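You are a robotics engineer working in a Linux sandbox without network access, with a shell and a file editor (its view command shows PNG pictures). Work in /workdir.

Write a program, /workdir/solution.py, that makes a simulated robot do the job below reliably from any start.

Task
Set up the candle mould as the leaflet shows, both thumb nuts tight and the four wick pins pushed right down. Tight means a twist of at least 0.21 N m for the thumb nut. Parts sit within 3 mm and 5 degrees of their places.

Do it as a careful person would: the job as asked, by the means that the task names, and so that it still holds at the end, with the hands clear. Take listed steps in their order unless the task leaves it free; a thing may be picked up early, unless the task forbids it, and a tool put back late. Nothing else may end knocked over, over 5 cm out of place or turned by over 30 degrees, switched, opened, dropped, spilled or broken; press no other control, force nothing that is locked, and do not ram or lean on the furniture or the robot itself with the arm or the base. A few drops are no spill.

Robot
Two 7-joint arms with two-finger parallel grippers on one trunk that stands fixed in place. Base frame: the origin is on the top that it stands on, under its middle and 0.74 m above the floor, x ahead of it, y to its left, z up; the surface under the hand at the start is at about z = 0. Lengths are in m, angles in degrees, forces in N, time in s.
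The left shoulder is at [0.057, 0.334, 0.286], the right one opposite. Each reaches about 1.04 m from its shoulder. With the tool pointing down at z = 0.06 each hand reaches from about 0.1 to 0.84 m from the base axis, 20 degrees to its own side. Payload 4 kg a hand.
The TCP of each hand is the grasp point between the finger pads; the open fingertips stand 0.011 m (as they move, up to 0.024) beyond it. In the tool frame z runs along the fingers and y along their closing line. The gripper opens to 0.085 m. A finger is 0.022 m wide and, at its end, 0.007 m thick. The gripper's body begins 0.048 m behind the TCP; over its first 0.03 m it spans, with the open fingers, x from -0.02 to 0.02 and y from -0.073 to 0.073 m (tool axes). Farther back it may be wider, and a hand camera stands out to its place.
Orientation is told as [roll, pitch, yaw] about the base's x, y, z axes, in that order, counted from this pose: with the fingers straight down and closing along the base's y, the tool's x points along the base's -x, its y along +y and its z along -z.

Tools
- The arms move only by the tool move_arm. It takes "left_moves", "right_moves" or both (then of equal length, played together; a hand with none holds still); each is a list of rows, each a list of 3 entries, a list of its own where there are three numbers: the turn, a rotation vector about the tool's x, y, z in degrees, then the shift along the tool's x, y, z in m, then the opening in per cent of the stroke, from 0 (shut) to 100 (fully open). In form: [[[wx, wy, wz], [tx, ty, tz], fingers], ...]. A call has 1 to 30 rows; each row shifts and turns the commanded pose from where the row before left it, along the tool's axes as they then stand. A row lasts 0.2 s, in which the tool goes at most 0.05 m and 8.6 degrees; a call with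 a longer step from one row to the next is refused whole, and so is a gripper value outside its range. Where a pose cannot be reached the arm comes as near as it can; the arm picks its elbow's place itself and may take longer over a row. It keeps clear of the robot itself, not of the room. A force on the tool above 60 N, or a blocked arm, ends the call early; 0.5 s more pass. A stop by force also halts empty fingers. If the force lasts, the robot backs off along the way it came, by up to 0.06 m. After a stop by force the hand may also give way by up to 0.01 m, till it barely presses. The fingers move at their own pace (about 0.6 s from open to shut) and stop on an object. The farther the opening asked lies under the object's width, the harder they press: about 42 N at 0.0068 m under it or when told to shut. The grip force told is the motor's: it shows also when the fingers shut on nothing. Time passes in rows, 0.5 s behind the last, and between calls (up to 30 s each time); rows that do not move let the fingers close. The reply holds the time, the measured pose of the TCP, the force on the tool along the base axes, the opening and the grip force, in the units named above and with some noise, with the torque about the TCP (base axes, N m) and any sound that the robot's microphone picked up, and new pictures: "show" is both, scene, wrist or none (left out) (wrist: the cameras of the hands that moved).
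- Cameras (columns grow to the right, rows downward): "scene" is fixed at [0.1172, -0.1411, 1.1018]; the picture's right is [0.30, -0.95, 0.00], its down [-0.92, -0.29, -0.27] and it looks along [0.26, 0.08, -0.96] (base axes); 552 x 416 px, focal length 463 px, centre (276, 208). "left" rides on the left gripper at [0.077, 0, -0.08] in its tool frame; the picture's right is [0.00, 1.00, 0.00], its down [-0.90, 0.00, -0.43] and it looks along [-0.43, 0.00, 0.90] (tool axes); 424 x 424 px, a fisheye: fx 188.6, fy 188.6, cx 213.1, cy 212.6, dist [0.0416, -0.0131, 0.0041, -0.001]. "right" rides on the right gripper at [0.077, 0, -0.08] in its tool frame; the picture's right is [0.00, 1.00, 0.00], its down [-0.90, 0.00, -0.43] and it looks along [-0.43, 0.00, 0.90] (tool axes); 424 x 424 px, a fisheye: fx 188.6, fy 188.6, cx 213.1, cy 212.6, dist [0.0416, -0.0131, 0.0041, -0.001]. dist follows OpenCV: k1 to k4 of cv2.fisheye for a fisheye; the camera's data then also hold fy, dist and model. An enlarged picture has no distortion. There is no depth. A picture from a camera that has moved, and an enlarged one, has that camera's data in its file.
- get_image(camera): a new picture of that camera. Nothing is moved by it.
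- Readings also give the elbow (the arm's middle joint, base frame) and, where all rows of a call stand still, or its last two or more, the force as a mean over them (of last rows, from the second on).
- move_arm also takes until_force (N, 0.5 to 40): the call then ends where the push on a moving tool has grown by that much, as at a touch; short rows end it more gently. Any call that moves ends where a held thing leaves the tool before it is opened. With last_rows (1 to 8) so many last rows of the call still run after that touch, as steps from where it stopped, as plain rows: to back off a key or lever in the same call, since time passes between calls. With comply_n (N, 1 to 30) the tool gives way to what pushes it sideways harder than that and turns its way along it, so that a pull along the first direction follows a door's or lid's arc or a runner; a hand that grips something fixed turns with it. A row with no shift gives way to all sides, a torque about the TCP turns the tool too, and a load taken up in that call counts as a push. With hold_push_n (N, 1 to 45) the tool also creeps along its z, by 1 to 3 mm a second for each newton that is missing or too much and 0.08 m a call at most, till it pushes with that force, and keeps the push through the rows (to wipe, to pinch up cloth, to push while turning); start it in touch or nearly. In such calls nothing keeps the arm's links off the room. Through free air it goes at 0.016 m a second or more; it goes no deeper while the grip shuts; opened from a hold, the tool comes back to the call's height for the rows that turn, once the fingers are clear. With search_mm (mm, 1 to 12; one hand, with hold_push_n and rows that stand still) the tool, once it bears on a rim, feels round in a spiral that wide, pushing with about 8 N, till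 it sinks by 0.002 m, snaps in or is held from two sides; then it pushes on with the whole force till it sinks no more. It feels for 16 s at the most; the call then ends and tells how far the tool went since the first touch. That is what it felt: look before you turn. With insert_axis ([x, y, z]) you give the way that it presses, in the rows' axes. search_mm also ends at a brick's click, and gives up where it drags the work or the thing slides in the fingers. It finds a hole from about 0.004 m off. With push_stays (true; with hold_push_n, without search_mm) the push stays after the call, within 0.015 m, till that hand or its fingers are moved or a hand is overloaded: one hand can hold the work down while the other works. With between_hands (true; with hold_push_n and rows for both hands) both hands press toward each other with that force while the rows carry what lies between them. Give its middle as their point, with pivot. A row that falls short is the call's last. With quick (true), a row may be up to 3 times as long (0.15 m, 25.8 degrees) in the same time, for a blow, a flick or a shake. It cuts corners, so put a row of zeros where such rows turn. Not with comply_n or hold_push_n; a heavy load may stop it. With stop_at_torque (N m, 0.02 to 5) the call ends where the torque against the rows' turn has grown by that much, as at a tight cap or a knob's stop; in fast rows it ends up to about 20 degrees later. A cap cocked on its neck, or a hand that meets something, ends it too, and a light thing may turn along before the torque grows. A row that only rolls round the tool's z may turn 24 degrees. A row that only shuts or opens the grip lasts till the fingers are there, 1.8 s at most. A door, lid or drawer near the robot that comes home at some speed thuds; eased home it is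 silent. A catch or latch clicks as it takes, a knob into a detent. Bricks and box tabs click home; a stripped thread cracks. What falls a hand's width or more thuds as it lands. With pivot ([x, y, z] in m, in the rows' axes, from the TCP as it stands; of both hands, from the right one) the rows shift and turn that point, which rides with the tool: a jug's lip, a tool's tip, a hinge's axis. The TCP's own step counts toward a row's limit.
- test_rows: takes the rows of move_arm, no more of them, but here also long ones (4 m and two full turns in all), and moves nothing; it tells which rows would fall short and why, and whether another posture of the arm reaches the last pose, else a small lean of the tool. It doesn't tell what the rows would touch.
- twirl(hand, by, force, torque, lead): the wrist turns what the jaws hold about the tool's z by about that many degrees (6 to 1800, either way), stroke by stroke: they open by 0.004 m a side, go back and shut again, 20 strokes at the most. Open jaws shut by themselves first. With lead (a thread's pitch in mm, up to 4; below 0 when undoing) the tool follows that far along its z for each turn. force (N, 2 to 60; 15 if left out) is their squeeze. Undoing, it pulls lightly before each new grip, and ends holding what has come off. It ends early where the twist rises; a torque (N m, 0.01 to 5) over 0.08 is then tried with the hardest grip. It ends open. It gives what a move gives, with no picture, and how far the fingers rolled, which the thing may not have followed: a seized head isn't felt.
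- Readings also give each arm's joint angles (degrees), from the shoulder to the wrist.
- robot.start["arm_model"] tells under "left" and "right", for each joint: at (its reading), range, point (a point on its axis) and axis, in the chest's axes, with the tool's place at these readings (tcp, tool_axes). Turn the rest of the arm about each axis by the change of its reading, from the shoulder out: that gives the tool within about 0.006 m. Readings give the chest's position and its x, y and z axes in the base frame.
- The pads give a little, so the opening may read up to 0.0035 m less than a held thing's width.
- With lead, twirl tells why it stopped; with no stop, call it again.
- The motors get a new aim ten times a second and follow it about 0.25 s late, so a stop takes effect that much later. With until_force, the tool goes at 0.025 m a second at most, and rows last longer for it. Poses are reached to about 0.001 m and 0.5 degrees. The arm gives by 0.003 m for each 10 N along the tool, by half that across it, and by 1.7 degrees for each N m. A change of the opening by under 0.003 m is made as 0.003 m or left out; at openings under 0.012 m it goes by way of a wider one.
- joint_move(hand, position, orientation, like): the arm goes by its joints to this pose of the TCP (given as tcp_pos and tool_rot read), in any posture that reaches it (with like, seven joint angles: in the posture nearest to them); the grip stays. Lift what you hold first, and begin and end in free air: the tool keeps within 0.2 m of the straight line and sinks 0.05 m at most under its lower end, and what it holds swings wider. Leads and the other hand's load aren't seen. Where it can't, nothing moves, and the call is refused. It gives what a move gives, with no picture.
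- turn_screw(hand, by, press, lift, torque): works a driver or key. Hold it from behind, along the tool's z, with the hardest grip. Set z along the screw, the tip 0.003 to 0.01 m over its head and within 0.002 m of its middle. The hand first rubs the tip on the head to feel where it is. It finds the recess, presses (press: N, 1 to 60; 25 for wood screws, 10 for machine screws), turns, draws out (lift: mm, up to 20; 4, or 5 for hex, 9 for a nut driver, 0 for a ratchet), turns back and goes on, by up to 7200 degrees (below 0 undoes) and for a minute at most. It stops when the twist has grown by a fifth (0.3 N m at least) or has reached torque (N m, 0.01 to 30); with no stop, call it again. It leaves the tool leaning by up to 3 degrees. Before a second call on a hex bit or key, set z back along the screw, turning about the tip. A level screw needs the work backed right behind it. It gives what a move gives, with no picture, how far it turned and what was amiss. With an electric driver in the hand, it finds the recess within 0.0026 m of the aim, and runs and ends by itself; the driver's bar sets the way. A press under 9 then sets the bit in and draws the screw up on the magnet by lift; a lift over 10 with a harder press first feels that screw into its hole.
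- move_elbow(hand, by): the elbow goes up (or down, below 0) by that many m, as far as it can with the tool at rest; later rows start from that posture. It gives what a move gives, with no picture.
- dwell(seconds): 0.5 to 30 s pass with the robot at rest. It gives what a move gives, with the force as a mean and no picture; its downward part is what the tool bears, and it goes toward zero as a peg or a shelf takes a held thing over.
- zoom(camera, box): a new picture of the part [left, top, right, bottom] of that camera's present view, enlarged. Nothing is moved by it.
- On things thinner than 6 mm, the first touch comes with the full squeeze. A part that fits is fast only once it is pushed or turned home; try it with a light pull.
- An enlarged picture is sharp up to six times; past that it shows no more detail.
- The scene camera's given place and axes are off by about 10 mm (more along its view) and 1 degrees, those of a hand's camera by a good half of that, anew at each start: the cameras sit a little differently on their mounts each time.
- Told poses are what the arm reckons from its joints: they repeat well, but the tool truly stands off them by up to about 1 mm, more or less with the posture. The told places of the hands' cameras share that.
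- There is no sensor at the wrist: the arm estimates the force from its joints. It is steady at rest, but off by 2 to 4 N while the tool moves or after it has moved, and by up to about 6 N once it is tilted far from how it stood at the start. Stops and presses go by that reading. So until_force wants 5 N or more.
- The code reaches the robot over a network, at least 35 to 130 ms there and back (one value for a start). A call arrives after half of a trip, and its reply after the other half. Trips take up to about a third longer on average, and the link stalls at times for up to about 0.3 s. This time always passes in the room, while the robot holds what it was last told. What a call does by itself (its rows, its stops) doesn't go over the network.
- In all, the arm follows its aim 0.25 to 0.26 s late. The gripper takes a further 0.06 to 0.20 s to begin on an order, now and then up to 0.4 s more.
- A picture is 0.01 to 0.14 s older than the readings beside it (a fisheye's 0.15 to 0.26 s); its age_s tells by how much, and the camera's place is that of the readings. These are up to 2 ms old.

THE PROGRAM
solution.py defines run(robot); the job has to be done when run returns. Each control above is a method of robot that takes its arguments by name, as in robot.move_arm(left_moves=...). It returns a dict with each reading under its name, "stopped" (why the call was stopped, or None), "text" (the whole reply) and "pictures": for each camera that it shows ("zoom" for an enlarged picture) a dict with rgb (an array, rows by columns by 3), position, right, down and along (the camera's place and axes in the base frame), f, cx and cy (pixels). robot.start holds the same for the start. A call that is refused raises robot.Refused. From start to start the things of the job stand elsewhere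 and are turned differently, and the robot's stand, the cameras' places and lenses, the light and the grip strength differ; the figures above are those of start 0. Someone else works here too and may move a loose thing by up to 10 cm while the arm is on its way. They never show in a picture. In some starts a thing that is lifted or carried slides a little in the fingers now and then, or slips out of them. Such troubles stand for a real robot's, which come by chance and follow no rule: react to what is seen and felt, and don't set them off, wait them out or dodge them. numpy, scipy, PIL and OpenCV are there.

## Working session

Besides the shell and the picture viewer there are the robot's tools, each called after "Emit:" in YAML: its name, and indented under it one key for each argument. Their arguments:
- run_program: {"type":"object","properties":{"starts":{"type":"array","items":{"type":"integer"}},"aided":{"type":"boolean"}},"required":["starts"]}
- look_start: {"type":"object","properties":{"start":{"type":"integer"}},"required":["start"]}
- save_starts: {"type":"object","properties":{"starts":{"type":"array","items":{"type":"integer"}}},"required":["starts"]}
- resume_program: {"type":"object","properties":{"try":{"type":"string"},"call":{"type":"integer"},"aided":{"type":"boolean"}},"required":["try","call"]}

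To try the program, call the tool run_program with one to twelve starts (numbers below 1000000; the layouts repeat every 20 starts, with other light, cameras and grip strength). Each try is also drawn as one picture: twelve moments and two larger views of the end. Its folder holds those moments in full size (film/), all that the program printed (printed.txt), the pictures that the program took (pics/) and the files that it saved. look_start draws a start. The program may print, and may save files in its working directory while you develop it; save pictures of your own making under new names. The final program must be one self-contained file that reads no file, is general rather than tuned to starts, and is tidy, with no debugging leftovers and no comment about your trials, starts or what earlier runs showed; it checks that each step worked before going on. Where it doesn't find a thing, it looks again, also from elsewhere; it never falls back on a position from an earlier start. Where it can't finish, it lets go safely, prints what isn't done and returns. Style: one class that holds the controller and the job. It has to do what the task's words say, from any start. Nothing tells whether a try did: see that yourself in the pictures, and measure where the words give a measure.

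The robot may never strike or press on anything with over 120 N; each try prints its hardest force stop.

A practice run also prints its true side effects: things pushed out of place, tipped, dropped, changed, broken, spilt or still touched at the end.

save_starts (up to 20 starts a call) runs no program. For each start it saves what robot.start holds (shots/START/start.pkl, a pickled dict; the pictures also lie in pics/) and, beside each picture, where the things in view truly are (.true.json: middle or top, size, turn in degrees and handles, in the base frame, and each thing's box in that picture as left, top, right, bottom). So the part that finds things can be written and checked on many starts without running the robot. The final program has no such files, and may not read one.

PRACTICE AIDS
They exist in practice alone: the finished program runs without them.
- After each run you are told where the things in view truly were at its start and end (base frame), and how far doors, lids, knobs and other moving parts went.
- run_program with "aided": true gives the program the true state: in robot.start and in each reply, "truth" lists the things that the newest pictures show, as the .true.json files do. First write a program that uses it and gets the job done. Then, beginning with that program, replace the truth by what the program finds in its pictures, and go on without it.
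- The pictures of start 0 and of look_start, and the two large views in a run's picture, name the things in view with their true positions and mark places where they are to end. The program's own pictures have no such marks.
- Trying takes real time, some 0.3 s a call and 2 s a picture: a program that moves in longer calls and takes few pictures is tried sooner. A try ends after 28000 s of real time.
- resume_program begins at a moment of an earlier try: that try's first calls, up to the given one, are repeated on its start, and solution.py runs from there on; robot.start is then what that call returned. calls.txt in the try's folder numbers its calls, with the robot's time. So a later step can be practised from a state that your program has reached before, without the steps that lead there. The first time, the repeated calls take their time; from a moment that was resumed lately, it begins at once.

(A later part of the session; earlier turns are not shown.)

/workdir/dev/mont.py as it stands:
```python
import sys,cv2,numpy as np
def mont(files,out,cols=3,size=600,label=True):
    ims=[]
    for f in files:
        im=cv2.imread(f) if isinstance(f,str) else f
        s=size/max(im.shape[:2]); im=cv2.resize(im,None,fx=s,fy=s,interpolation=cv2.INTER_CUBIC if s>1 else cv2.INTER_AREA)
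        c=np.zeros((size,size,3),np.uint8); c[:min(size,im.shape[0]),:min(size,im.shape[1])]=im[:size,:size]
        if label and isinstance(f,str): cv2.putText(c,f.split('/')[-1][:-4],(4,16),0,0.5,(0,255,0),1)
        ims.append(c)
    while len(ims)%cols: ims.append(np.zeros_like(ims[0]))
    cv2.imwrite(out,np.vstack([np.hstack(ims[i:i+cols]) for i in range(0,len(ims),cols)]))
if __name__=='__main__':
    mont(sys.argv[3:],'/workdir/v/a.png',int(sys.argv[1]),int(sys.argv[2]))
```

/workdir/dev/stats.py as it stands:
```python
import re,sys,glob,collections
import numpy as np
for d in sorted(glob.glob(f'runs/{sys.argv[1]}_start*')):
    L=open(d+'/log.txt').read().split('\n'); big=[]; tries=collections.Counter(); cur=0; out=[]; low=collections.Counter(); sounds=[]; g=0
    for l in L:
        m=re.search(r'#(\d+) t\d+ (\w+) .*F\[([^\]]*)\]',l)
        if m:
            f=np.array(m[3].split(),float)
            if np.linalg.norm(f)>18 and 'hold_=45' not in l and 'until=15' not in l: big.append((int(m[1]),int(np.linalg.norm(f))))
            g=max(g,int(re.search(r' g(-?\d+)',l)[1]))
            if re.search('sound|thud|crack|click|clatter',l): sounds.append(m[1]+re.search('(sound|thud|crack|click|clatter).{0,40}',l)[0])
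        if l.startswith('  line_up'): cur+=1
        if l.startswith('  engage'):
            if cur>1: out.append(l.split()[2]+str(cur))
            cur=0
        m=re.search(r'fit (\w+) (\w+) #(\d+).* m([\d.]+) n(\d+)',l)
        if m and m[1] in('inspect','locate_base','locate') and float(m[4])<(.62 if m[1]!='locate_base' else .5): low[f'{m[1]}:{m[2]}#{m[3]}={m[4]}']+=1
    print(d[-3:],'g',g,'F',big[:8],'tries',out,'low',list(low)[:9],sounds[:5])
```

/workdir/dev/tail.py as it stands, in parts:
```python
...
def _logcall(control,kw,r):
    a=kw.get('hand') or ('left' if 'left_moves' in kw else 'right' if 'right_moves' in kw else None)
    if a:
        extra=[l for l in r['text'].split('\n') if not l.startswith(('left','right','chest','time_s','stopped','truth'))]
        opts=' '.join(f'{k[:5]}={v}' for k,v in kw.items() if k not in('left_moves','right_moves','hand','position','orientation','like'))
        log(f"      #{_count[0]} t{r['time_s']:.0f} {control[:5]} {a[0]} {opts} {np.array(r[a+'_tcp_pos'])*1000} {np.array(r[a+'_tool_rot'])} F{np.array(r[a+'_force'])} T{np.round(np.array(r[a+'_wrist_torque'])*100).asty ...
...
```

```bash
cd /workdir; python dev/stats.py 027 2>&1 | cut -c1-200; for s in 252 255 246 247 253 259 277 257 275; do echo "== $s: $(grep '^!! install\|^!! persist\|^!! withdraw\|Traceback' runs/027_start$s/log.txt | sed 's/.*RuntimeError //' | sort | uniq -c | tr '\n' ';' | tr -s ' ')"; done; grep -n "60 N\|above 60\|force on the tool" runs/027_start253/log.txt | cut -c1-300; grep -n "^!!\|SEEK\|FORCED\|=====" runs/027_start253/log.txt | cut -c1-120
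```

```text
246 g 31 F [(887, 18), (935, 23)] tries [] low ['locate_base:base#355=0.42', 'locate_base:base#355=0.40', 'locate_base:base#393=0.39', 'locate_base:base#393=0.37', 'locate_base:base#393=0.49', 'locate
247 g 22 F [] tries ['nut2'] low ['locate_base:base#173=0.23', 'locate_base:base#252=0.36', 'locate:pin#780=0.57'] []
252 g 30 F [] tries ['nut2'] low ['locate_base:base#292=0.40', 'locate_base:base#292=0.39', 'locate_base:base#347=0.39', 'locate_base:base#385=0.48', 'locate_base:base#385=0.44', 'locate_base:base#471
253 g 42 F [(1009, 20)] tries ['pin2'] low ['locate:plug#69=0.07', 'locate:plug#70=0.10'] []
255 g 44 F [(659, 21), (959, 20)] tries ['nut2'] low ['locate_base:base#406=0.45', 'locate_base:base#406=0.42', 'locate_base:base#441=0.38', 'locate_base:base#441=0.39', 'locate_base:base#441=0.49', '
257 g 23 F [] tries [] low ['locate_base:base#477=0.49'] ['319thud', '677thud']
259 g 23 F [] tries [] low ['locate:spacer#530=0.10', 'locate:spacer#531=0.07'] []
275 g 23 F [(779, 18)] tries ['nut3'] low ['locate:plug#175=0.05', 'locate:plug#176=0.12', 'locate_base:base#262=0.22'] []
277 g 30 F [] tries [] low ['locate:tube#515=0.60'] ['182thud', '480thud', '710thud', '846thud']
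== 252:  2 the nut has slipped out; 1 the plug has slipped out; 1 the plug is not on its seat; 1 the tube has slipped out;
== 255:  2 the plug has slipped out; 1 the plug is not on its seat;
== 246:  3 the right arm refuses the way;
== 247:  7 the mould is not where it was;
== 253:  7 the mould is not where it was; 1 the plug is not where it was;
== 259:  7 the mould is not where it was; 1 the spacer is not where it was;
== 277:  1 the bar has slipped out; 1 the bar is not where it was; 2 the hand cannot get at the bar; 7 the mould is not where it was; 2 the plug has slipped out; 1 the spacer has slipped out; 1 the tube has slipped out;
== 257:  1 the nut has slipped out; 2 the tube has slipped out;
== 275:  1 the plug is not where it was;
92:      #141 t199 move_ l  [304.7 463.   37.3] [-0.2  0.1 60. ] F[1.  0.6 1.7] T[-10   9  11] w34.0 g0 stopped in row 1 (left hand): the force on the tool passed its limit at 60 N (the readings are from after the stop) stops so far: 1, the hardest at 60 N
93:      #142 t200 move_ l  [304.9 463.1  57.3] [-0.2  0.1 60. ] F[-0.6 -0.4  1. ] T[ 10 -16   3] w32.0 g41  stops so far: 1, the hardest at 60 N
94:      #143 t202 move_ l  [304.6 462.1 239.9] [-0.2  0.1 60.1] F[-1.6 -0.2  3.7] T[ 10 -25   9] w32.0 g41  stops so far: 1, the hardest at 60 N
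95:      #144 t206 joint l  [390.8  45.  238.2] [-0.3  0.1 57.8] F[-1.1  0.   0.9] T[ 14 -17   7] w32.0 g41  stops so far: 1, the hardest at 60 N
100:      #149 t215 move_ l until=9 [388.8  45.1  92.3] [ 0.  -0.3 57.8] F[ 0.1 -1.2  3.4] T[35 -3 18] w32.0 g40  stops so far: 1, the hardest at 60 N
103:      #152 t217 move_ l until=9 [389.1  44.7  70.8] [ 0.4 -0.1 58.3] F[ 2.3 -0.1  1.6] T[ 9 27 26] w32.0 g41  stops so far: 1, the hardest at 60 N
105:      #154 t219 move_ l until=9 [390.   44.4  65.2] [-0.3  0.1 58.3] F[1.6 0.3 1.7] T[-4 24 18] w32.0 g41  stops so far: 1, the hardest at 60 N
107:      #155 t220 move_ l until=7 [390.4  44.6  56. ] [-0.2  0.  58.4] F[-0.9  1.1  3.2] T[ 19 -18  10] w32.0 g41  stops so far: 1, the hardest at 60 N
110:      #157 t222 move_ l until=7 [390.6  44.4  52.5] [-0.1 -0.3 58.3] F[-2.   0.7  8.5] T[ 19 -19   3] w32.0 g41  stops so far: 1, the hardest at 60 N
113:      #159 t223 move_ l  [390.5  44.3  52.5] [ 0.  -0.4 58.3] F[-1.9 -1.1  2. ] T[ 25 -28   6] w44.0 g0  stops so far: 1, the hardest at 60 N
114:      #160 t224 move_ l  [389.9  44.   69.8] [-0.1 -0.4 58.3] F[1.2 0.3 3.7] T[-2 11  7] w44.0 g0  stops so far: 1, the hardest at 60 N
115:      #161 t226 move_ l  [390.5  45.4 225.3] [-0.1 -0.4 58.3] F[-0.6  1.5  0.6] T[-11  -8   7] w44.0 g0  stops so far: 1, the hardest at 60 N
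120:      #163 t228 move_ l  [390.4  45.  224.5] [ 0.  -0.4 58.3] F[-1.   0.7  0.9] T[ -3 -15   8] w44.0 g0  stops so far: 1, the hardest at 60 N
121:      #164 t233 joint l  [314.9 356.8 225.2] [   0.     0.  -169.8] F[-1.1 -1.2  1.9] T[ 21 -23   6] w44.0 g0  stops so far: 1, the hardest at 60 N
123:      #167 t235 move_ l  [314.1 356.7 225.1] [   0.     0.  -169.9] F[-0.5 -0.6  1.7] T[ 11 -11   8] w44.0 g0  stops so far: 1, the hardest at 60 N
124:      #168 t242 move_ l until=9 [314.5 357.3  62.1] [   0.     0.  -170.4] F[-1.2 -0.6  2.2] T[ 16 -30  15] w44.0 g0  stops so far: 1, the hardest at 60 N
126:      #170 t245 move_ l until=9 [314.8 356.3  36.3] [   0.     0.  -169.9] F[0.2 0.9 2.3] T[-5 -3 21] w44.0 g0  stops so far: 1, the hardest at 60 N
127:      #171 t246 move_ l  [315.4 356.3  37.6] [   0.     0.2 -169.9] F[ 0.8 -1.5  8.1] T[20  2 14] w32.8 g40  stops so far: 1, the hardest at 60 N
128:      #172 t248 move_ l  [315.1 356.2  56.6] [   0.     0.1 -169.9] F[ 0.1 -1.   1.1] T[16 -1 11] w32.8 g40  stops so far: 1, the hardest at 60 N
129:      #173 t250 move_ l  [314.2 356.3 239. ] [   0.     0.1 -169.9] F[ 0.4 -0.5 -0.4] T[17  0 14] w32.8 g40  stops so far: 1, the hardest at 60 N
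130:      #174 t252 joint l  [392.4 105.2 238.1] [  0.1  -0.2 118.1] F[-1.  -1.2  0.9] T[ 25 -11   7] w32.8 g40  stops so far: 1, the hardest at 60 N
136:      #177 t257 joint l  [361.3 498.4 336.6] [ -0.2  -0.2 149.7] F[-1.   1.2  3.1] T[ -4 -23  -4] w32.8 g40  stops so far: 1, the hardest at 60 N
137:      #178 t260 joint l  [ 49.7 592.9 419.8] [   0.    -0.2 -178.7] F[-0.9  0.2  1.2] T[  0 -26  15] w32.8 g40  stops so far: 1, the hardest at 60 N
138:      #180 t265 joint r  [ 325.1 -425.7  420.6] [  -0.2    0.  -112.1] F[-1.5  0.8  1.5] T[-17 -23   7] w85.2 g0  stops so far: 1, the hardest at 60 N
139:      #181 t269 joint r  [ 252.9 -102.5  420. ] [  0.2  -0.1 -43.7] F[-1.2  1.2  2.8] T[-12 -14  15] w85.2 g0  stops so far: 1, the hardest at 60 N
140:      #183 t271 move_ r  [ 253.1 -102.6  419.8] [  0.1  -0.1 -43.7] F[-1.5  1.2  2.5] T[-15 -18  14] w85.2 g0  stops so far: 1, the hardest at 60 N
141:      #191 t274 joint r  [170.8  -4.4 419.8] [ -0.1   0.2 -43.7] F[0.  0.8 0.3] T[-12  -2  -1] w85.2 g0  stops so far: 1, the hardest at 60 N
142:      #193 t276 move_ r  [170.9  -4.3 419.9] [ -0.1   0.2 -43.7] F[-0.3  0.8  0. ] T[-12  -3  -1] w85.2 g0  stops so far: 1, the hardest at 60 N
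145:      #201 t286 joint r  [ 361.5 -373.6  421.8] [   0.     0.  -110.8] F[ 1.2  1.2 -0.4] T[-24  37   5] w85.2 g0  stops so far: 1, the hardest at 60 N
146:      #202 t290 joint r  [  68.7 -593.9  420.3] [  -0.1    0.  -178.6] F[-1.5  0.9  0.9] T[-19 -18  10] w85.2 g0  stops so far: 1, the hardest at 60 N
147:      #204 t294 joint l  [361.9 495.8 335.3] [ -0.3  -0.6 134.7] F[0.2 0.9 1.1] T[-17  -3  20] w32.8 g40  stops so far: 1, the hardest at 60 N
148:      #205 t298 joint l  [392.6 104.9 238. ] [-0.1  0.  88.3] F[0.3 0.1 2.4] T[ 4 -1 14] w32.8 g40  stops so far: 1, the hardest at 60 N
152:      #210 t307 move_ l until=9 [392.9 103.6  88.3] [ 0.  -0.1 87.8] F[-2.1 -0.6  1.8] T[ 20 -36  21] w32.8 g40  stops so far: 1, the hardest at 60 N
155:      #213 t309 move_ l until=9 [392.8 103.9  67.2] [ 0.  -0.1 88.3] F[-2.3 -1.6  1.2] T[ 21 -30  16] w32.8 g41  stops so far: 1, the hardest at 60 N
157:      #215 t310 move_ l until=9 [393.  104.9  62.8] [ 0.  -0.1 88.3] F[-1.6  0.3  2. ] T[ -1 -22  25] w32.8 g40  stops so far: 1, the hardest at 60 N
158:      #216 t312 move_ l until=9 [391.9 104.   61.6] [ 0.   0.4 87.8] F[-0.1 -0.6  1.3] T[16 -5 16] w32.8 g40  stops so far: 1, the hardest at 60 N
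159:      #217 t313 move_ l until=9 [392.9 104.8  62.8] [ 0.5 -0.1 88.3] F[-1.4 -0.8  1.1] T[  8 -24  11] w32.8 g40  stops so far: 1, the hardest at 60 N
160:      #218 t314 move_ l until=9 [393.1 103.8  62.3] [ 0.  -0.1 88.3] F[0.  0.2 2.6] T[ 8 -7 17] w32.8 g40  stops so far: 1, the hardest at 60 N
162:      #219 t316 move_ l until=7 [392.5 104.5  53. ] [ 0.  -0.1 88.3] F[0.1 1.2 1.6] T[-12  -3  13] w32.8 g40  stops so far: 1, the hardest at 60 N
165:      #221 t317 move_ l until=7 [392.8 104.5  49.5] [ 0.  -0.1 88.3] F[-1.1  0.4  3. ] T[ 13 -16  25] w32.8 g40 stopped in row 3 (left hand): TOUCH stops so far: 1, the hardest at 60 N
168:      #223 t318 move_ l  [392.8 104.5  49.5] [ 0.  -0.1 88.3] F[-1.1  0.1  2.7] T[ 12 -19  25] w42.4 g0  stops so far: 1, the hardest at 60 N
169:      #224 t320 move_ l  [392.4 104.6  69.4] [ 0.  -0.1 88.3] F[-0.8 -0.9  1.6] T[ 27 -13  15] w42.4 g0  stops so far: 1, the hardest at 60 N
170:      #225 t321 move_ l  [393.9 104.2 225.2] [-0.1  0.  88.3] F[-0.7  1.   2.7] T[ -5 -21  16] w42.4 g0  stops so far: 1, the hardest at 60 N
175:      #227 t326 move_ r  [  69.1 -593.9  420.3] [  -0.1    0.  -178.6] F[-1.5  0.2  0.7] T[-12 -14  12] w52.0 g0  stops so far: 1, the hardest at 60 N
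176:      #228 t330 joint l  [363.3 499.8 329.4] [  0.1  -0.4 134.7] F[-1.1 -0.1  1.1] T[ 11 -25  19] w42.4 g0  stops so far: 1, the hardest at 60 N
177:      #229 t333 joint l  [ 49.9 592.4 419.9] [  -0.1   -0.1 -178.7] F[-0.5  0.8  1.5] T[ -3 -10  10] w42.4 g0  stops so far: 1, the hardest at 60 N
178:      #231 t339 joint r  [ 558.5 -348.8  368.6] [   2.4    5.7 -113.4] F[-1.7 -1.   0.5] T[ 13 -21   7] w52.0 g0  stops so far: 1, the hardest at 60 N
179:      #232 t341 joint r  [528.5  50.4 306.3] [  2.   10.  -81.1] F[-0.3  0.9  0.4] T[-9 12 16] w52.0 g0  stops so far: 1, the hardest at 60 N
180:      #233 t344 joint r  [182.5 350.  224.6] [  0.2  14.8 -50. ] F[ 0.   0.4 -0.6] T[-13  24   1] w52.0 g0  stops so far: 1, the hardest at 60 N
182:      #236 t346 move_ r  [183. 350. 225.] [ -0.2  15.2 -50.1] F[ 0.2  0.5 -0.8] T[-11  21  13] w52.0 g0  stops so far: 1, the hardest at 60 N
183:      #237 t353 move_ r until=9 [182.2 350.4  65. ] [  0.1  14.8 -50. ] F[-0.6  0.4 -1.7] T[ 2 21 10] w52.0 g0  stops so far: 1, the hardest at 60 N
185:      #239 t356 move_ r until=9 [181.4 350.4  26.8] [  0.1  14.8 -50. ] F[-0.6 -0.1 -2.2] T[ 2 16  9] w52.0 g0  stops so far: 1, the hardest at 60 N
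186:      #240 t358 move_ r  [181.4 350.4  27.1] [ -0.2  15.2 -50.1] F[-1.3  1.  -3. ] T[-7  2  3] w39.2 g41  stops so far: 1, the hardest at 60 N
187:      #241 t359 move_ r  [181.3 350.2  47.4] [ -0.2  15.1 -50.1] F[ 0.1 -0.8 -1.1] T[ 7 31 -9] w39.2 g41  stops so far: 1, the hardest at 60 N
188:      #242 t361 move_ r  [180.  350.  227.2] [ -0.2  15.1 -49.7] F[ 1.1  0.5 -1.8] T[-2 41 14] w39.2 g41  stops so far: 1, the hardest at 60 N
189:      #243 t363 joint r  [424.3 311.3 227.3] [ -0.2  15.2 -88.8] F[0.2 1.9 0.1] T[-39  21  13] w39.2 g41  stops so far: 1, the hardest at 60 N
193:      #246 t373 move_ r until=9 [424.5 310.7  36.5] [ -0.2  15.2 -88.7] F[-0.5  1.4  1.1] T[-35   8   8] w39.2 g41  stops so far: 1, the hardest at 60 N
194:      #247 t375 move_ r until=6 [423.7 312.5  27.1] [ -0.1  15.3 -88.7] F[1.  1.  2.5] T[-14  19  15] w39.2 g40  stops so far: 1, the hardest at 60 N
195:      #248 t376 move_ r  [423.4 312.1  25.2] [ -0.2  14.8 -88.7] F[-0.1  0.8 -1. ] T[-12  16  18] w49.2 g0  stops so far: 1, the hardest at 60 N
196:      #249 t377 move_ r  [423.6 312.2  45.1] [ -0.1  14.8 -88.7] F[-1.2 -0.2 -1.2] T[ 2 11  1] w49.2 g0  stops so far: 1, the hardest at 60 N
197:      #250 t379 move_ r  [423.1 310.9 224.5] [ -0.1  14.9 -88.8] F[-0.1 -0.8 -0.8] T[ 6 15  3] w49.2 g0  stops so far: 1, the hardest at 60 N
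199:      #251 t381 move_ l  [ 50.1 592.5 419.5] [   0.    -0.1 -178.7] F[-0.4  0.3  3.4] T[ 6 -6 12] w45.6 g0  stops so far: 1, the hardest at 60 N
200:      #252 t383 joint r  [ 603.6 -101.2  346.9] [   2.1    7.3 -110.7] F[-1.  -0.4  1.3] T[10  7 11] w49.2 g0  stops so far: 1, the hardest at 60 N
201:      #253 t386 joint r  [ 449.1 -440.2  420.2] [   0.1   -0.1 -133.9] F[-1.8  0.9  0.7] T[-15 -12   2] w49.2 g0  stops so far: 1, the hardest at 60 N
202:      #254 t390 joint r  [  69.4 -594.4  419.7] [   0.    -0.2 -178.7] F[ 0.2 -2.5 -0.5] T[35 12  1] w49.2 g0  stops so far: 1, the hardest at 60 N
203:      #256 t396 joint l  [423.4 311.5 224.5] [  0.    0.1 141.2] F[1.7 0.8 1.8] T[ 2 12  0] w45.6 g0  stops so far: 1, the hardest at 60 N
205:      #259 t398 move_ l  [424.4 312.8 224.8] [  0.    0.1 141.2] F[ 1.3 -0.5  2. ] T[13  7 13] w45.6 g0  stops so far: 1, the hardest at 60 N
206:      #260 t405 move_ l until=9 [423.6 313.2  63.1] [  0.3  -0.3 141.7] F[ 0.9 -0.8  2.1] T[26 -1 15] w45.6 g0  stops so far: 1, the hardest at 60 N
208:      #262 t408 move_ l until=9 [424.4 313.   37.2] [  0.    0.1 141.2] F[ 0.8 -0.4  1.9] T[16 -2 18] w45.6 g0  stops so far: 1, the hardest at 60 N
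209:      #263 t409 move_ l  [424.6 312.5  37.4] [ -0.4  -0.1 141.2] F[-0.3 -0.4  1.9] T[  4 -11  -4] w32.4 g41  stops so far: 1, the hardest at 60 N
210:      #264 t410 move_ l  [424.6 312.5  56.9] [ -0.4  -0.1 141.2] F[-0.2  1.3  0.8] T[-8 -5  6] w32.4 g40  stops so far: 1, the hardest at 60 N
211:      #265 t412 move_ l  [424.5 313.5 240. ] [ -0.4  -0.1 141.3] F[-0.4 -1.5  1.4] T[ 19 -23  11] w32.4 g41  stops so far: 1, the hardest at 60 N
212:      #266 t414 joint l  [394.9 164.6 238.4] [ -0.1   0.  138.2] F[-1.5 -1.4  2.3] T[ 24 -20  20] w32.4 g41  stops so far: 1, the hardest at 60 N
216:      #271 t423 move_ l until=9 [395.8 164.5  89.7] [ -0.1  -0.1 137.8] F[1.6 0.  3.9] T[10 20  8] w32.4 g41  stops so far: 1, the hardest at 60 N
219:      #274 t425 move_ l until=9 [394.9 164.4  67.2] [ -0.1  -0.2 138.3] F[-0.2 -0.5  2.2] T[ 14 -20   9] w32.4 g41  stops so far: 1, the hardest at 60 N
221:      #276 t427 move_ l until=9 [395.5 165.2  61.2] [ -0.1  -0.2 138.3] F[-1.9 -0.9  2.1] T[  6 -32  19] w32.4 g41  stops so far: 1, the hardest at 60 N
223:      #277 t429 move_ l until=7 [395.6 165.1  52.7] [ -0.5  -0.4 138.3] F[-0.9 -0.6  2.7] T[  6 -16  19] w32.4 g41  stops so far: 1, the hardest at 60 N
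226:      #279 t430 move_ l until=7 [395.4 165.2  49.2] [ -0.5  -0.4 138.3] F[-1.2  0.7  2.9] T[ -5 -19  21] w32.4 g41 stopped in row 3 (left hand): TOUCH stops so far: 1, the hardest at 60 N
229:      #281 t431 move_ l  [395.4 165.2  49.2] [ -0.5  -0.4 138.3] F[-0.9  0.8  2.6] T[-12 -18  20] w42.4 g0  stops so far: 1, the hardest at 60 N
230:      #282 t432 move_ l  [395.3 165.3  69.7] [ -0.5  -0.4 138.3] F[-0.4 -3.   4.4] T[45 -8  5] w42.4 g0  stops so far: 1, the hardest at 60 N
231:      #283 t434 move_ l  [394.7 165.3 225.3] [ -0.5  -0.3 138.3] F[ 0.7 -1.3  1.4] T[12  4 10] w42.4 g0  stops so far: 1, the hardest at 60 N
235:      #285 t437 move_ l  [395.  164.8 224.4] [ -0.5  -0.4 138.3] F[ 0.1 -1.   1.9] T[ 7 -5 10] w32.4 g0  stops so far: 1, the hardest at 60 N
236:      #286 t440 joint l  [471.5  51.3 225. ] [ 6.9 -0.2 89.3] F[-1.  -0.5  2.4] T[ 20 -26   7] w32.4 g0  stops so far: 1, the hardest at 60 N
238:      #291 t443 move_ l  [472.1  52.8 224.9] [ 6.8 -0.2 89.3] F[-0.7  0.7  3. ] T[ 10 -28   3] w32.4 g0  stops so far: 1, the hardest at 60 N
239:      #292 t451 move_ l until=9 [470.1  52.4  60.8] [ 7.   0.2 88.9] F[-0.5 -0.2  0.8] T[18 -8  2] w32.4 g0  stops so far: 1, the hardest at 60 N
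241:      #296 t453 move_ l until=9 [471.4  52.5  35. ] [ 7.1  0.2 89.3] F[-1.9  0.3  2.8] T[  8 -39   9] w32.4 g0  stops so far: 1, the hardest at 60 N
< truncated lines 106-422 >
...[   0.2   -0.2 -102.1] F[ 0.2  0.5 -1.5] T[-20  17   4] w0.0 g33  stops so far: 1, the hardest at 60 N
816:      #884 t1692 move_ r until=15 [391.4  45.3 196.8] [  -0.1    0.4 -102.1] F[-3.3  0.1 10.7] T[-26   0   7] w0.0 g31  stops so far: 1, the hardest at 60 N
817:      #885 t1695 move_ r hold_=45 [391.3  45.2 196.6] [   0.2    0.6 -102.1] F[-10.8 -10.1  44.2] T[-47  19   6] w0.0 g31  stops so far: 1, the hardest at 60 N
818:      #886 t1696 move_ r  [391.3  45.1 196.7] [   0.     0.3 -102.1] F[-4.1 -1.9 12.2] T[-17  -4   4] w0.0 g31  stops so far: 1, the hardest at 60 N
819:      #887 t1697 move_ r  [390.9  45.1 219.5] [   0.     0.3 -102.2] F[ 0.7  1.1 -0.9] T[-30  26  -4] w0.0 g33  stops so far: 1, the hardest at 60 N
822:      #888 t1698 move_ r  [390.7  45.5 220.3] [   0.     0.4 -102.1] F[ 1.   0.7 -0.2] T[-24  29  -4] w26.0 g0  stops so far: 1, the hardest at 60 N
823:      #889 t1701 joint r  [ 441.9 -270.7  224.9] [   0.     0.2 -110.1] F[-0.3  1.3 -0.4] T[-36  18  -3] w26.0 g0  stops so far: 1, the hardest at 60 N
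825:      #892 t1703 move_ r  [ 443.1 -269.1  224.7] [  -0.1    0.1 -110. ] F[0.5 1.  0.1] T[-31  31   0] w26.0 g0  stops so far: 1, the hardest at 60 N
826:      #893 t1705 move_ r until=9 [ 443.  -271.   199.2] [   0.1   -0.4 -110. ] F[-0.9  1.7  0.8] T[-36   1   8] w26.0 g0  stops so far: 1, the hardest at 60 N
828:      #895 t1708 move_ r until=9 [ 442.7 -269.2  168.5] [  -0.1    0.1 -110. ] F[-0.7  1.4  0.4] T[-36   8   5] w26.0 g0  stops so far: 1, the hardest at 60 N
829:      #896 t1709 move_ r  [ 442.7 -269.3  168.5] [  -0.1    0.1 -110.1] F[-0.9  1.1  0.6] T[-32   7   3] w14.0 g40  stops so far: 1, the hardest at 60 N
830:      #897 t1710 move_ r  [ 442.8 -269.4  188.7] [  -0.1    0.1 -110. ] F[-1.5  1.  -0.4] T[-25 -11  -1] w14.0 g41  stops so far: 1, the hardest at 60 N
831:      #898 t1712 move_ r  [ 441.8 -268.8  362.7] [  -0.1    0.1 -110.1] F[-1.   0.1  1.3] T[-3 -3  4] w14.0 g41  stops so far: 1, the hardest at 60 N
832:      #899 t1715 joint r  [392.5 105.5 362.3] [  0.1   0.  -62.3] F[-1.1 -1.  -1.4] T[11  0  3] w14.0 g41  stops so far: 1, the hardest at 60 N
838:      #902 t1720 joint r  [ 453.3 -455.5  417.1] [   0.1   -0.1 -120.6] F[ 0.6 -0.4 -1.8] T[-8 33 -3] w14.0 g41  stops so far: 1, the hardest at 60 N
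839:      #903 t1724 joint r  [  69.2 -593.7  420.1] [   0.    -0.4 -178.8] F[-1.2  1.4 -0.2] T[-21 -14   2] w14.0 g41  stops so far: 1, the hardest at 60 N
840:      #905 t1729 joint l  [335.3 484.1 423.7] [ -0.3  -0.4 113.8] F[-0.8 -0.7  2. ] T[  6 -29   9] w43.6 g0  stops so far: 1, the hardest at 60 N
841:      #906 t1733 joint l  [367.9 129.9 420. ] [ 0.   0.  46.5] F[-0.7  2.3  2.3] T[-28 -19   5] w43.6 g0  stops so far: 1, the hardest at 60 N
842:      #908 t1736 move_ l  [367.9 130.1 420.1] [ 0.   0.  46.5] F[-0.5  2.2  2.5] T[-26 -18   4] w85.2 g0  stops so far: 1, the hardest at 60 N
843:      #916 t1738 joint l  [246.3 197.4 419.6] [-0.1  0.  46.5] F[1. 0. 3.] T[10  8  5] w85.2 g0  stops so far: 1, the hardest at 60 N
844:      #918 t1740 move_ l  [246.5 197.3 419.6] [ 0.   0.  46.5] F[ 1.1 -0.1  2.9] T[12  8  5] w85.2 g0  stops so far: 1, the hardest at 60 N
847:      #926 t1752 joint l  [ 50.  593.  419.6] [   0.2   -0.2 -178.9] F[1.8 0.3 2.3] T[ 6 17 10] w85.2 g0  stops so far: 1, the hardest at 60 N
848:      #928 t1759 joint r  [ 454.6 -453.3  417.3] [  0.7   0.3 134.7] F[-0.7 -1.3 -1.1] T[-2  3 -3] w14.0 g40  stops so far: 1, the hardest at 60 N
849:      #929 t1766 joint r  [392.1 105.7 362.1] [ 0.3  0.1 88. ] F[-1.3  0.2  0.3] T[-17 -12   4] w14.0 g40  stops so far: 1, the hardest at 60 N
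853:      #934 t1769 move_ r  [403.9 103.8 361.9] [-0.2  0.1 88. ] F[-1.4  0.8  0.9] T[-37  -7   6] w14.0 g41  stops so far: 1, the hardest at 60 N
854:      #936 t1770 move_ r  [382.5 105.3 362.2] [ 0.4  0.1 87.9] F[-3.  -0.1  1. ] T[-10 -33   5] w14.0 g41  stops so far: 1, the hardest at 60 N
855:      #938 t1772 move_ r  [393.4 104.1 361.8] [-0.2 -0.4 88.4] F[-3.4  0.6  0.3] T[-19 -37   6] w14.0 g41  stops so far: 1, the hardest at 60 N
857:      #940 t1774 move_ r until=9 [393.7 101.2 325. ] [  0.3 -10.4  87.9] F[ 1.1  1.2 -0.7] T[-32  31   7] w14.0 g41  stops so far: 1, the hardest at 60 N
859:      #942 t1776 move_ r until=9 [393.  101.5 319.3] [  0.3 -10.4  87.9] F[0.3 1.6 0.4] T[-25  16   2] w14.0 g41  stops so far: 1, the hardest at 60 N
861:      #943 t1778 move_ r until=7 [392.5 100.8 312.8] [  0.3 -10.9  88.4] F[-0.1  1.6  0.1] T[-35  25  14] w14.0 g41 stopped in row 6 (right hand): TOUCH stops so far: 1, the hardest at 60 N
862:      #944 t1780 move_ r until=11 [393.4 101.4 313. ] [  0.2 -11.3  88. ] F[-1.4 -0.2  9.5] T[-22  42  18] w14.0 g41  stops so far: 1, the hardest at 60 N
864:      #946 t1781 move_ r  [393.2 101.6 314.6] [  0.2 -10.8  87.9] F[-0.7  2.2 -1.4] T[-39  15   9] w14.0 g41  stops so far: 1, the hardest at 60 N
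865:      #947 t1782 move_ r  [402.8 104.9 361.9] [  0.1 -10.4  88.5] F[-0.9  0.7  0. ] T[-31   2  -2] w14.0 g41  stops so far: 1, the hardest at 60 N
866:      #949 t1784 move_ r  [383.9 105.4 362.1] [  0.1 -10.9  88. ] F[-2.1  0.9 -1.9] T[-9 -6  1] w14.0 g41  stops so far: 1, the hardest at 60 N
867:      #951 t1785 move_ r  [393.4 104.9 361.2] [  0.1 -10.4  88. ] F[-1.3  0.8 -0.3] T[-30  -1  13] w14.0 g41  stops so far: 1, the hardest at 60 N
869:      #953 t1788 move_ r until=9 [393.5 108.5 325.8] [ 0.4 -0.5 87.9] F[-0.8  1.8 -0.9] T[-34  14   2] w14.0 g40  stops so far: 1, the hardest at 60 N
871:      #955 t1789 move_ r until=9 [393.4 108.1 319.5] [-0.4 -0.4 88.3] F[-1.3  2.  -0.6] T[-49  -3   8] w14.0 g41  stops so far: 1, the hardest at 60 N
873:      #956 t1791 move_ r until=7 [393.3 108.5 306.2] [-0.4 -0.4 88.3] F[-1.5  1.2 -1. ] T[-43   3   7] w14.0 g41  stops so far: 1, the hardest at 60 N
876:      #958 t1798 move_ r until=7 [393.7 104.  189.1] [-0.2 -0.5 87.8] F[-5.   1.1 -0.4] T[-24 -10   2] w14.0 g41  stops so far: 1, the hardest at 60 N
877:      #959 t1799 move_ r until=7 [393.8 103.3 181.1] [-0.3 -0.5 87.8] F[-3.2  0.7  0.6] T[-17 -17   0] w14.0 g41 stopped in row 5 (right hand): TOUCH stops so far: 1, the hardest at 60 N
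880:      #961 t1800 move_ r  [393.9 103.2 181. ] [-0.3 -0.5 87.8] F[-2.6  0.3 -0.5] T[-19 -24  -1] w24.4 g0  stops so far: 1, the hardest at 60 N
881:      #962 t1802 move_ r  [393.8 103.2 201.2] [-0.3 -0.5 87.8] F[-2.2  1.  -1.6] T[-33 -27  -8] w24.4 g0  stops so far: 1, the hardest at 60 N
882:      #963 t1802 move_ r  [393.5 103.2 224.8] [-0.3 -0.5 87.8] F[-1.2  1.  -1.2] T[-34  -9 -10] w24.4 g0  stops so far: 1, the hardest at 60 N
885:      #965 t1803 move_ r  [393.8 105.7 222.6] [ 0.3  0.  87.8] F[-0.2 -0.2 -0.4] T[-21   6  -5] w24.4 g0  stops so far: 1, the hardest at 60 N
886:      #966 t1804 move_ r  [393.5 105.5 223. ] [ 0.3  0.  87.8] F[-0.4  0.5  0. ] T[-32   7  -5] w0.0 g29  stops so far: 1, the hardest at 60 N
887:      #967 t1809 move_ r until=15 [393.3 105.7 197. ] [-0.2  0.1 87.8] F[-1.4 -0.1  0.9] T[-31 -12   4] w0.0 g29 stopped in row 19 (right hand): TOUCH stops so far: 1, the hardest at 60 N
888:      #968 t1811 move_ r hold_=45 [393.2 105.6 196.7] [-0.6 -0.5 87.8] F[-10.7 -12.3  46. ] T[-71  15   0] w0.0 g31  stops so far: 1, the hardest at 60 N
889:      #969 t1812 move_ r  [393.4 105.5 196.9] [-0.5 -0.4 87.7] F[-3.8 -3.7 15.7] T[-51  10  -6] w0.0 g31  stops so far: 1, the hardest at 60 N
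890:      #970 t1813 move_ r  [393.6 106.5 217.9] [-0.4 -0.2 87.8] F[-0.3  0.3 -2. ] T[-24  11  -7] w0.0 g30  stops so far: 1, the hardest at 60 N
893:      #971 t1815 move_ r  [393.7 106.1 218.5] [-0.4 -0.2 87.8] F[-0.3  0.7 -1.7] T[-28  12  -9] w26.0 g0  stops so far: 1, the hardest at 60 N
894:      #972 t1818 joint r  [ 441.6 -308.4  225.6] [-0.2 -0.2 39.8] F[-0.1 -0.4 -1. ] T[-5 13  2] w26.0 g0  stops so far: 1, the hardest at 60 N
896:      #975 t1820 move_ r  [ 442.1 -310.1  225.4] [ 0.1  0.2 39.9] F[ 0.   0.2 -1.4] T[-15  21  -1] w26.0 g0  stops so far: 1, the hardest at 60 N
897:      #976 t1822 move_ r until=9 [ 441.7 -311.   198.8] [-0.2 -0.1 40.3] F[-2.5  0.4  0.6] T[-16 -24   2] w26.0 g0  stops so far: 1, the hardest at 60 N
899:      #978 t1824 move_ r until=9 [ 442.  -309.5  168.5] [ 0.4  0.  40. ] F[-0.9  0.7 -1.1] T[-25   5   6] w26.0 g0  stops so far: 1, the hardest at 60 N
900:      #979 t1825 move_ r  [ 442.1 -309.4  168.6] [ 0.4  0.  40. ] F[-0.7  0.9 -0.6] T[-27  10   7] w14.0 g41  stops so far: 1, the hardest at 60 N
901:      #980 t1826 move_ r  [ 441.9 -309.5  189.1] [ 0.3 -0.1 40. ] F[-0.2  0.2 -0.1] T[-16   7  -4] w14.0 g41  stops so far: 1, the hardest at 60 N
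902:      #981 t1828 move_ r  [ 442.1 -309.4  362.2] [ 0.3  0.  40. ] F[-0.3  2.2 -0.4] T[-37  20   5] w14.0 g41  stops so far: 1, the hardest at 60 N
903:      #982 t1832 joint r  [395.  165.3 362. ] [ 0.  -0.2 88.1] F[-0.2 -0.7 -0.2] T[-5 16  1] w14.0 g41  stops so far: 1, the hardest at 60 N
907:      #987 t1835 move_ r  [405.  165.2 361.3] [-0.1  0.3 88.2] F[-1.5  0.9 -0.9] T[-43 -11  -1] w14.0 g41  stops so far: 1, the hardest at 60 N
908:      #989 t1836 move_ r  [385.7 166.  362.2] [-0.6 -0.2 87.7] F[-2.3 -0.8 -1.4] T[ -7 -23   1] w14.0 g41  stops so far: 1, the hardest at 60 N
909:      #991 t1838 move_ r  [395.  166.4 360.8] [-0.1  0.3 88.2] F[-1.6 -0.5 -1. ] T[-13  -4  10] w14.0 g41  stops so far: 1, the hardest at 60 N
911:      #993 t1840 move_ r until=9 [395.2 165.5 325.9] [-0.1 -0.6 87.7] F[-1.6 -0.4 -0.1] T[ -3 -13  11] w14.0 g41  stops so far: 1, the hardest at 60 N
913:      #995 t1842 move_ r until=9 [394.9 166.4 319. ] [-0.5  0.  88.2] F[-1.  -0.6 -0.4] T[-9  1 -5] w14.0 g41  stops so far: 1, the hardest at 60 N
915:      #996 t1844 move_ r until=7 [395.7 166.  305.6] [ 0.1  0.1 88.2] F[-1.5 -1.2 -0.8] T[ 0 -4 -3] w14.0 g42  stops so far: 1, the hardest at 60 N
918:      #998 t1850 move_ r until=7 [395.9 165.4 189.9] [-0.3 -0.3 87.7] F[-3.5 -3.9  4.1] T[-24  -6   1] w14.0 g41  stops so far: 1, the hardest at 60 N
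919:      #999 t1852 move_ r until=7 [395.5 165.3 181.3] [-0.4 -0.4 87.8] F[-2.3  0.2  0.4] T[-31 -13   5] w14.0 g41 stopped in row 5 (right hand): TOUCH stops so far: 1, the hardest at 60 N
922:      #1001 t1853 move_ r  [395.6 165.3 181.2] [-0.4 -0.4 87.8] F[-1.9  0.8 -0.1] T[-26 -14   2] w24.4 g0  stops so far: 1, the hardest at 60 N
923:      #1002 t1854 move_ r  [395.3 165.6 201.4] [-0.4 -0.4 87.8] F[-1.   1.4 -1.1] T[-46  -4  -4] w24.4 g0  stops so far: 1, the hardest at 60 N
924:      #1003 t1855 move_ r  [395.9 165.1 224.5] [-0.4 -0.3 87.7] F[-2.6  0.9  0.2] T[-32 -14  -2] w24.4 g0  stops so far: 1, the hardest at 60 N
927:      #1005 t1856 move_ r  [395.8 164.9 223.3] [ 0.1  0.1 87.7] F[-2.4  0.3  1.1] T[-12 -18   7] w24.4 g0  stops so far: 1, the hardest at 60 N
928:      #1006 t1857 move_ r  [395.7 165.  223.3] [ 0.1  0.1 87.7] F[-1.9  0.5  1. ] T[-15 -12   6] w0.0 g33  stops so far: 1, the hardest at 60 N
929:      #1007 t1861 move_ r until=15 [395.2 165.6 197. ] [-0.1 -0.2 87.7] F[-4.9 -2.3 12.2] T[-31 -22  12] w0.0 g31  stops so far: 1, the hardest at 60 N
930:      #1008 t1864 move_ r hold_=45 [395.1 165.4 196.8] [-0.4 -0.6 87.7] F[-11.6 -13.   44.7] T[-58  -5   9] w0.0 g31  stops so far: 1, the hardest at 60 N
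931:      #1009 t1865 move_ r  [394.8 164.7 196.8] [-0.3 -0.4 87.7] F[-7.1 -5.6 18.7] T[-46  -8   5] w0.0 g31  stops so far: 1, the hardest at 60 N
932:      #1010 t1866 move_ r  [395.8 166.3 215.7] [-0.2 -0.4 87.7] F[-1.7  1.9 -0.7] T[-32 -16  -5] w0.0 g33  stops so far: 1, the hardest at 60 N
934:      #1011 t1867 move_ r  [395.6 166.2 236.2] [-0.3 -0.4 87.7] F[-1.5  1.1 -0.3] T[-34  -9   0] w0.0 g33  stops so far: 1, the hardest at 60 N
935:      #1012 t1868 move_ r  [395.6 167.  244.8] [-0.2 -0.4 87.7] F[-1.6  0.9 -1.4] T[-14  -4  -3] w0.0 g33  stops so far: 1, the hardest at 60 N
936:      #1013 t1875 joint r  [ 488.8 -454.5  369.2] [ -0.3  -0.2 134.2] F[-1.3  0.4  0.2] T[-13   9 -10] w0.0 g33  stops so far: 1, the hardest at 60 N
937:      #1014 t1881 joint r  [  69.9 -593.9  419.7] [   0.2    0.1 -178.8] F[ 0.1 -1.1 -1.1] T[ 0 14  8] w0.0 g33  stops so far: 1, the hardest at 60 N
30:!! fetch: RuntimeError the plug is not where it was
31:!! take: RuntimeError the plug is not where it was
32:!! install: RuntimeError the plug is not where it was
35:  SEEK plug [344.7 315.3  12.6]
83:  install 2s =========== plug -90 done at call 132, t 180, real 235 cpu 34
118:  install 2s =========== plug -30 done at call 162, t 226, real 292 cpu 36
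132:  FORCED base lost
133:!! aim: RuntimeError the mould is not where it was
134:!! install: RuntimeError the mould is not where it was
135:  SEEK base [391.3  75.2  -0.3]
173:  install 1s =========== plug 30 done at call 226, t 321, real 409 cpu 44
234:  install 6s =========== plug 90 done at call 284, t 434, real 515 cpu 50
288:  install 2s =========== tube -90 done at call 339, t 525, real 612 cpu 56
322:  install 2s =========== tube -30 done at call 369, t 567, real 663 cpu 58
336:  FORCED base lost
337:!! aim: RuntimeError the mould is not where it was
338:!! install: RuntimeError the mould is not where it was
339:  SEEK base [391.9  74.3  -0.5]
375:  install 2s =========== tube 30 done at call 431, t 661, real 772 cpu 65
409:  install 2s =========== tube 90 done at call 461, t 703, real 816 cpu 67
423:  FORCED base lost
424:!! aim: RuntimeError the mould is not where it was
425:!! install: RuntimeError the mould is not where it was
426:  SEEK base [392.4  76.3  -0.2]
462:  install 1s =========== plate 0 done at call 528, t 798, real 970 cpu 74
496:  install 1s =========== spacer -137.5 done at call 556, t 836, real 1020 cpu 75
512:  FORCED base lost
513:!! aim: RuntimeError the mould is not where it was
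514:!! install: RuntimeError the mould is not where it was
515:  SEEK base [391.7  74.7  -0.9]
548:  install 1s =========== spacer 137.5 done at call 616, t 937, real 1164 cpu 83
565:  FORCED base lost
566:!! aim: RuntimeError the mould is not where it was
567:!! install: RuntimeError the mould is not where it was
568:  SEEK base [391.7  74.6  -0.2]
601:  install 1s =========== bar 0 done at call 684, t 1044, real 1313 cpu 91
660:  install 3s =========== nut -137.5 done at call 729, t 1298, real 2325 cpu 93
674:  FORCED base lost
675:!! aim: RuntimeError the mould is not where it was
676:!! install: RuntimeError the mould is not where it was
677:  SEEK base [391.5  74.7  -0.8]
732:  install 2s =========== nut 137.5 done at call 802, t 1584, real 3347 cpu 102
778:  install 2s =========== pin -90 done at call 847, t 1646, real 3481 cpu 104
820:  install 2s =========== pin -30 done at call 887, t 1697, real 3607 cpu 105
834:  FORCED base lost
835:!! aim: RuntimeError the mould is not where it was
836:!! install: RuntimeError the mould is not where it was
837:  SEEK base [391.8  75.4  -0.5]
891:  install 1s =========== pin 30 done at call 970, t 1813, real 3829 cpu 113
933:  install 1s =========== pin 90 done at call 1010, t 1866, real 3947 cpu 114
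```

View /workdir/runs/027_start253/film.png

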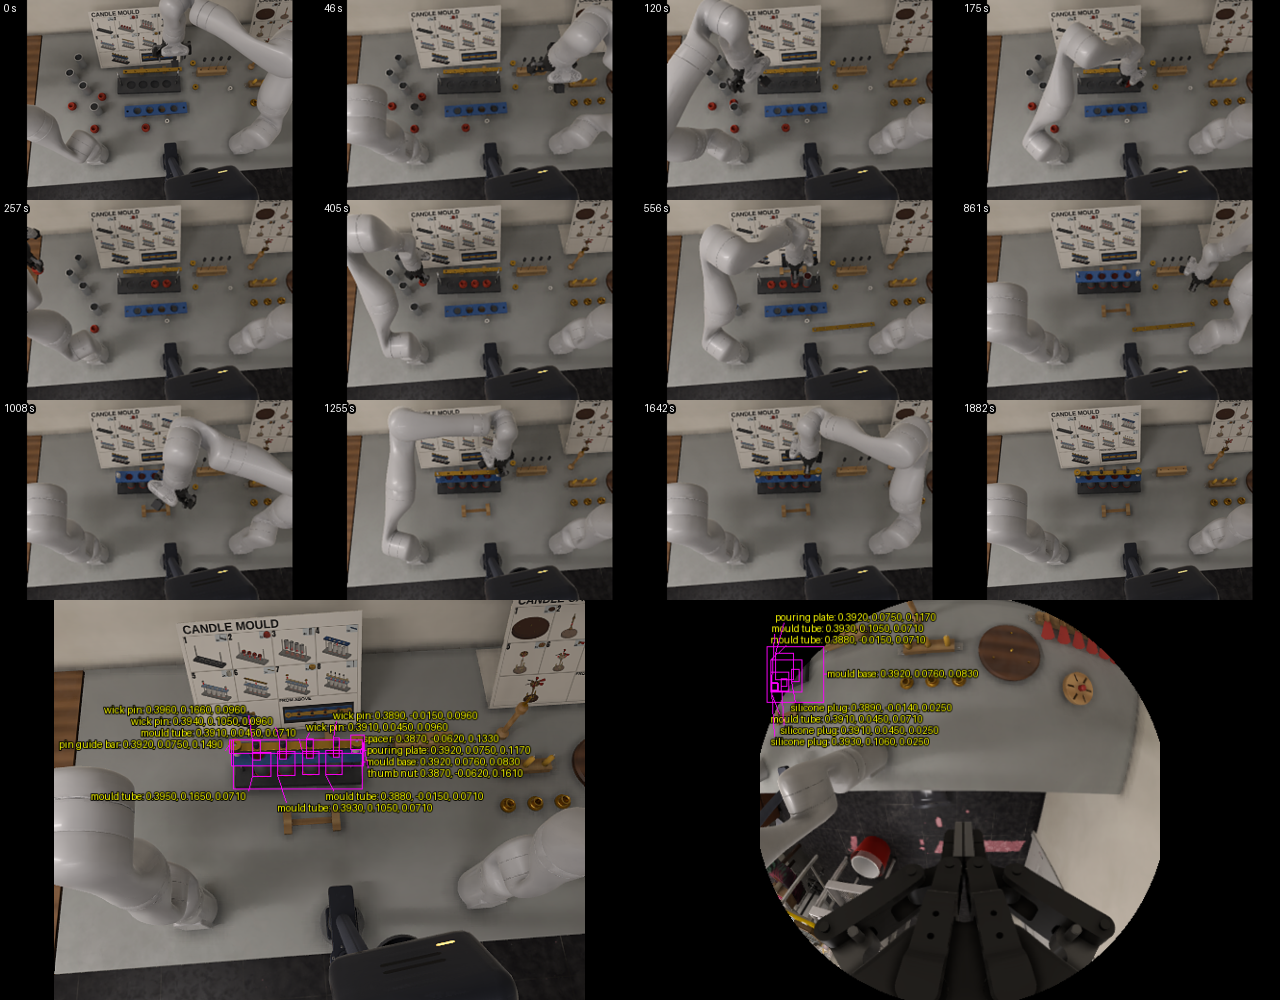

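```bash
cd /workdir; sed -i "s/('left','right','chest','time_s','stopped','truth')/('left','right','chest','time_s','stopped','truth','stops so')/" dev/tail.py; sed -n '84,118p' runs/027_start253/log.txt | sed 's/stops so far.*//' | cut -c1-190; echo; echo "z-force right after shutting on a plug:"; cat runs/02[467]_*/log.txt | grep -B1 -E "move_ [lr]  .* w3[1-4]\.[0-9] g[1-9][0-9] *$" | grep -A1 "until=9.* w4[45]\.[0-9] g0" | grep -v "until\|^--" | sed 's/.*F\[\([^]]*\)\].*/\1/' | awk '{print $3}' | sort -n | awk '{a[NR]=$1} END{print NR,a[1],a[int(NR*.1)],a[int(NR*.5)],a[int(NR*.9)],a[NR-2],a[NR-1],a[NR]}'
```

```text
  choose 1s left cost 0.8 pick 0.0 put 0.0 w33 tilt 0 plug at [305.  462.1   0. ] lean 0
      #133 t182 move_ l  [389.2 -14.6 224.1] [ 0.3 -0.6 37.5] F[-0.2  0.6  1.4] T[ 6 -1  0] w45.2 g0 
      #134 t186 joint l  [304.3 462.1 225.3] [-0.2  0.  60.1] F[ 0.1 -1.1  3. ] T[22 -1 12] w45.2 g0 
    fit locate plug #136 [-0.4  0.8 -0.5][-0.  0. -0.] m0.85 n311
      #137 t188 move_ l  [304.9 462.8 225.2] [-0.2  0.  60. ] F[-3.   0.2  4.1] T[  1 -47   8] w45.2 g0 
      #138 t195 move_ l until=9 [304.4 463.5  63.5] [ 0.3  0.2 60. ] F[-0.4  0.5  1.8] T[  3 -14   5] w45.2 g0 
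    fit locate plug #139 [ 0.5  0.3 -1.3][-0. -0.  0.] m0.92 n287
      #140 t198 move_ l until=9 [305.  463.3  36.6] [-0.1  0.  60. ] F[-2.4 -0.3  1.9] T[ -1 -43  21] w45.2 g0 
      #141 t199 move_ l  [304.7 463.   37.3] [-0.2  0.1 60. ] F[1.  0.6 1.7] T[-10   9  11] w34.0 g0 stopped in row 1 (left hand): the force on the tool passed its limit at 60 N (the reading
      #142 t200 move_ l  [304.9 463.1  57.3] [-0.2  0.1 60. ] F[-0.6 -0.4  1. ] T[ 10 -16   3] w32.0 g41  
      #143 t202 move_ l  [304.6 462.1 239.9] [-0.2  0.1 60.1] F[-1.6 -0.2  3.7] T[ 10 -25   9] w32.0 g41  
      #144 t206 joint l  [390.8  45.  238.2] [-0.3  0.1 57.8] F[-1.1  0.   0.9] T[ 14 -17   7] w32.0 g41  
    fit look_in_hand plug #146 [1.3 0.1 0.1][ 0.  -1.8 -0. ] m0.66 n179
    fit look_in_hand plug #146 [-0.6 -0.1  3.7][-0.1  0.1  0. ] m0.89 n242
    fit locate_base base #147 [-0.1  0.3 -0.5][ 0.  -0.   0.2] m0.74 n606
    fit locate_base base #147 [-0.1  0.3 -0.5][ 0.  -0.   0.2] m0.74 n606
      #149 t215 move_ l until=9 [388.8  45.1  92.3] [ 0.  -0.3 57.8] F[ 0.1 -1.2  3.4] T[35 -3 18] w32.0 g40  
    fit locate_base base #150 [-0.   0.3 -0.3][ 0.  -0.   0.2] m0.65 n272
    fit locate_base base #150 [-0.   0.3 -0.3][ 0.  -0.   0.2] m0.65 n272
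      #152 t217 move_ l until=9 [389.1  44.7  70.8] [ 0.4 -0.1 58.3] F[ 2.3 -0.1  1.6] T[ 9 27 26] w32.0 g41  
    fit look_in_hand plug #153 [ 0.1  0.  -0.1][ 0.  0. -0.] m0.89 n246
      #154 t219 move_ l until=9 [390.   44.4  65.2] [-0.3  0.1 58.3] F[1.6 0.3 1.7] T[-4 24 18] w32.0 g41  
  line_up 0s plug [ 0.3 -0.3 10.9]
      #155 t220 move_ l until=7 [390.4  44.6  56. ] [-0.2  0.  58.4] F[-0.9  1.1  3.2] T[ 19 -18  10] w32.0 g41  
    fit look_in_hand plug #156 [ 0.  -0.  -0.1][ 0.1  0.1 -0. ] m0.90 n225
  engage 0s plug nudge [0. 0. 0.][-0. -0. -0.] at [ 0.7 -0.   1.8]
      #157 t222 move_ l until=7 [390.6  44.4  52.5] [-0.1 -0.3 58.3] F[-2.   0.7  8.5] T[ 19 -19   3] w32.0 g41  
    fit look_in_hand plug #158 [-0.   0.  -0.1][-0.1  0.4  0. ] m0.90 n214
  lower 0s plug[ 0.3 -0.7 -1.6][0.1 0.3 0.1]
      #159 t223 move_ l  [390.5  44.3  52.5] [ 0.  -0.4 58.3] F[-1.9 -1.1  2. ] T[ 25 -28   6] w44.0 g0  
      #160 t224 move_ l  [389.9  44.   69.8] [-0.1 -0.4 58.3] F[1.2 0.3 3.7] T[-2 11  7] w44.0 g0  
      #161 t226 move_ l  [390.5  45.4 225.3] [-0.1 -0.4 58.3] F[-0.6  1.5  0.6] T[-11  -8   7] w44.0 g0  
    fit inspect plug #162 [ 0.3  0.2 -2. ][ 0.   0.1 -0. ] m0.84 n285
  inspect 0s plug [ 0.3  0.2 -2. ][ 0.   0.1 -0. ]
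  install 2s =========== plug -30 done at call 162, t 226, real 292 cpu 36

z-force right after shutting on a plug:
100 -2.9 -1. 0.9 2. 3. 3.3 3.6
```

```bash
cd /workdir; ls runs/027_start253/f01[34]*.jpg; python dev/mont.py 3 420 $(ls runs/027_start253/f013[4-9].jpg runs/027_start253/f014[0-6].jpg 2>/dev/null | head -3)
```

```text
runs/027_start253/f0132.jpg
runs/027_start253/f0136.jpg
runs/027_start253/f0139.jpg
runs/027_start253/f0146.jpg
runs/027_start253/f0147.jpg
```

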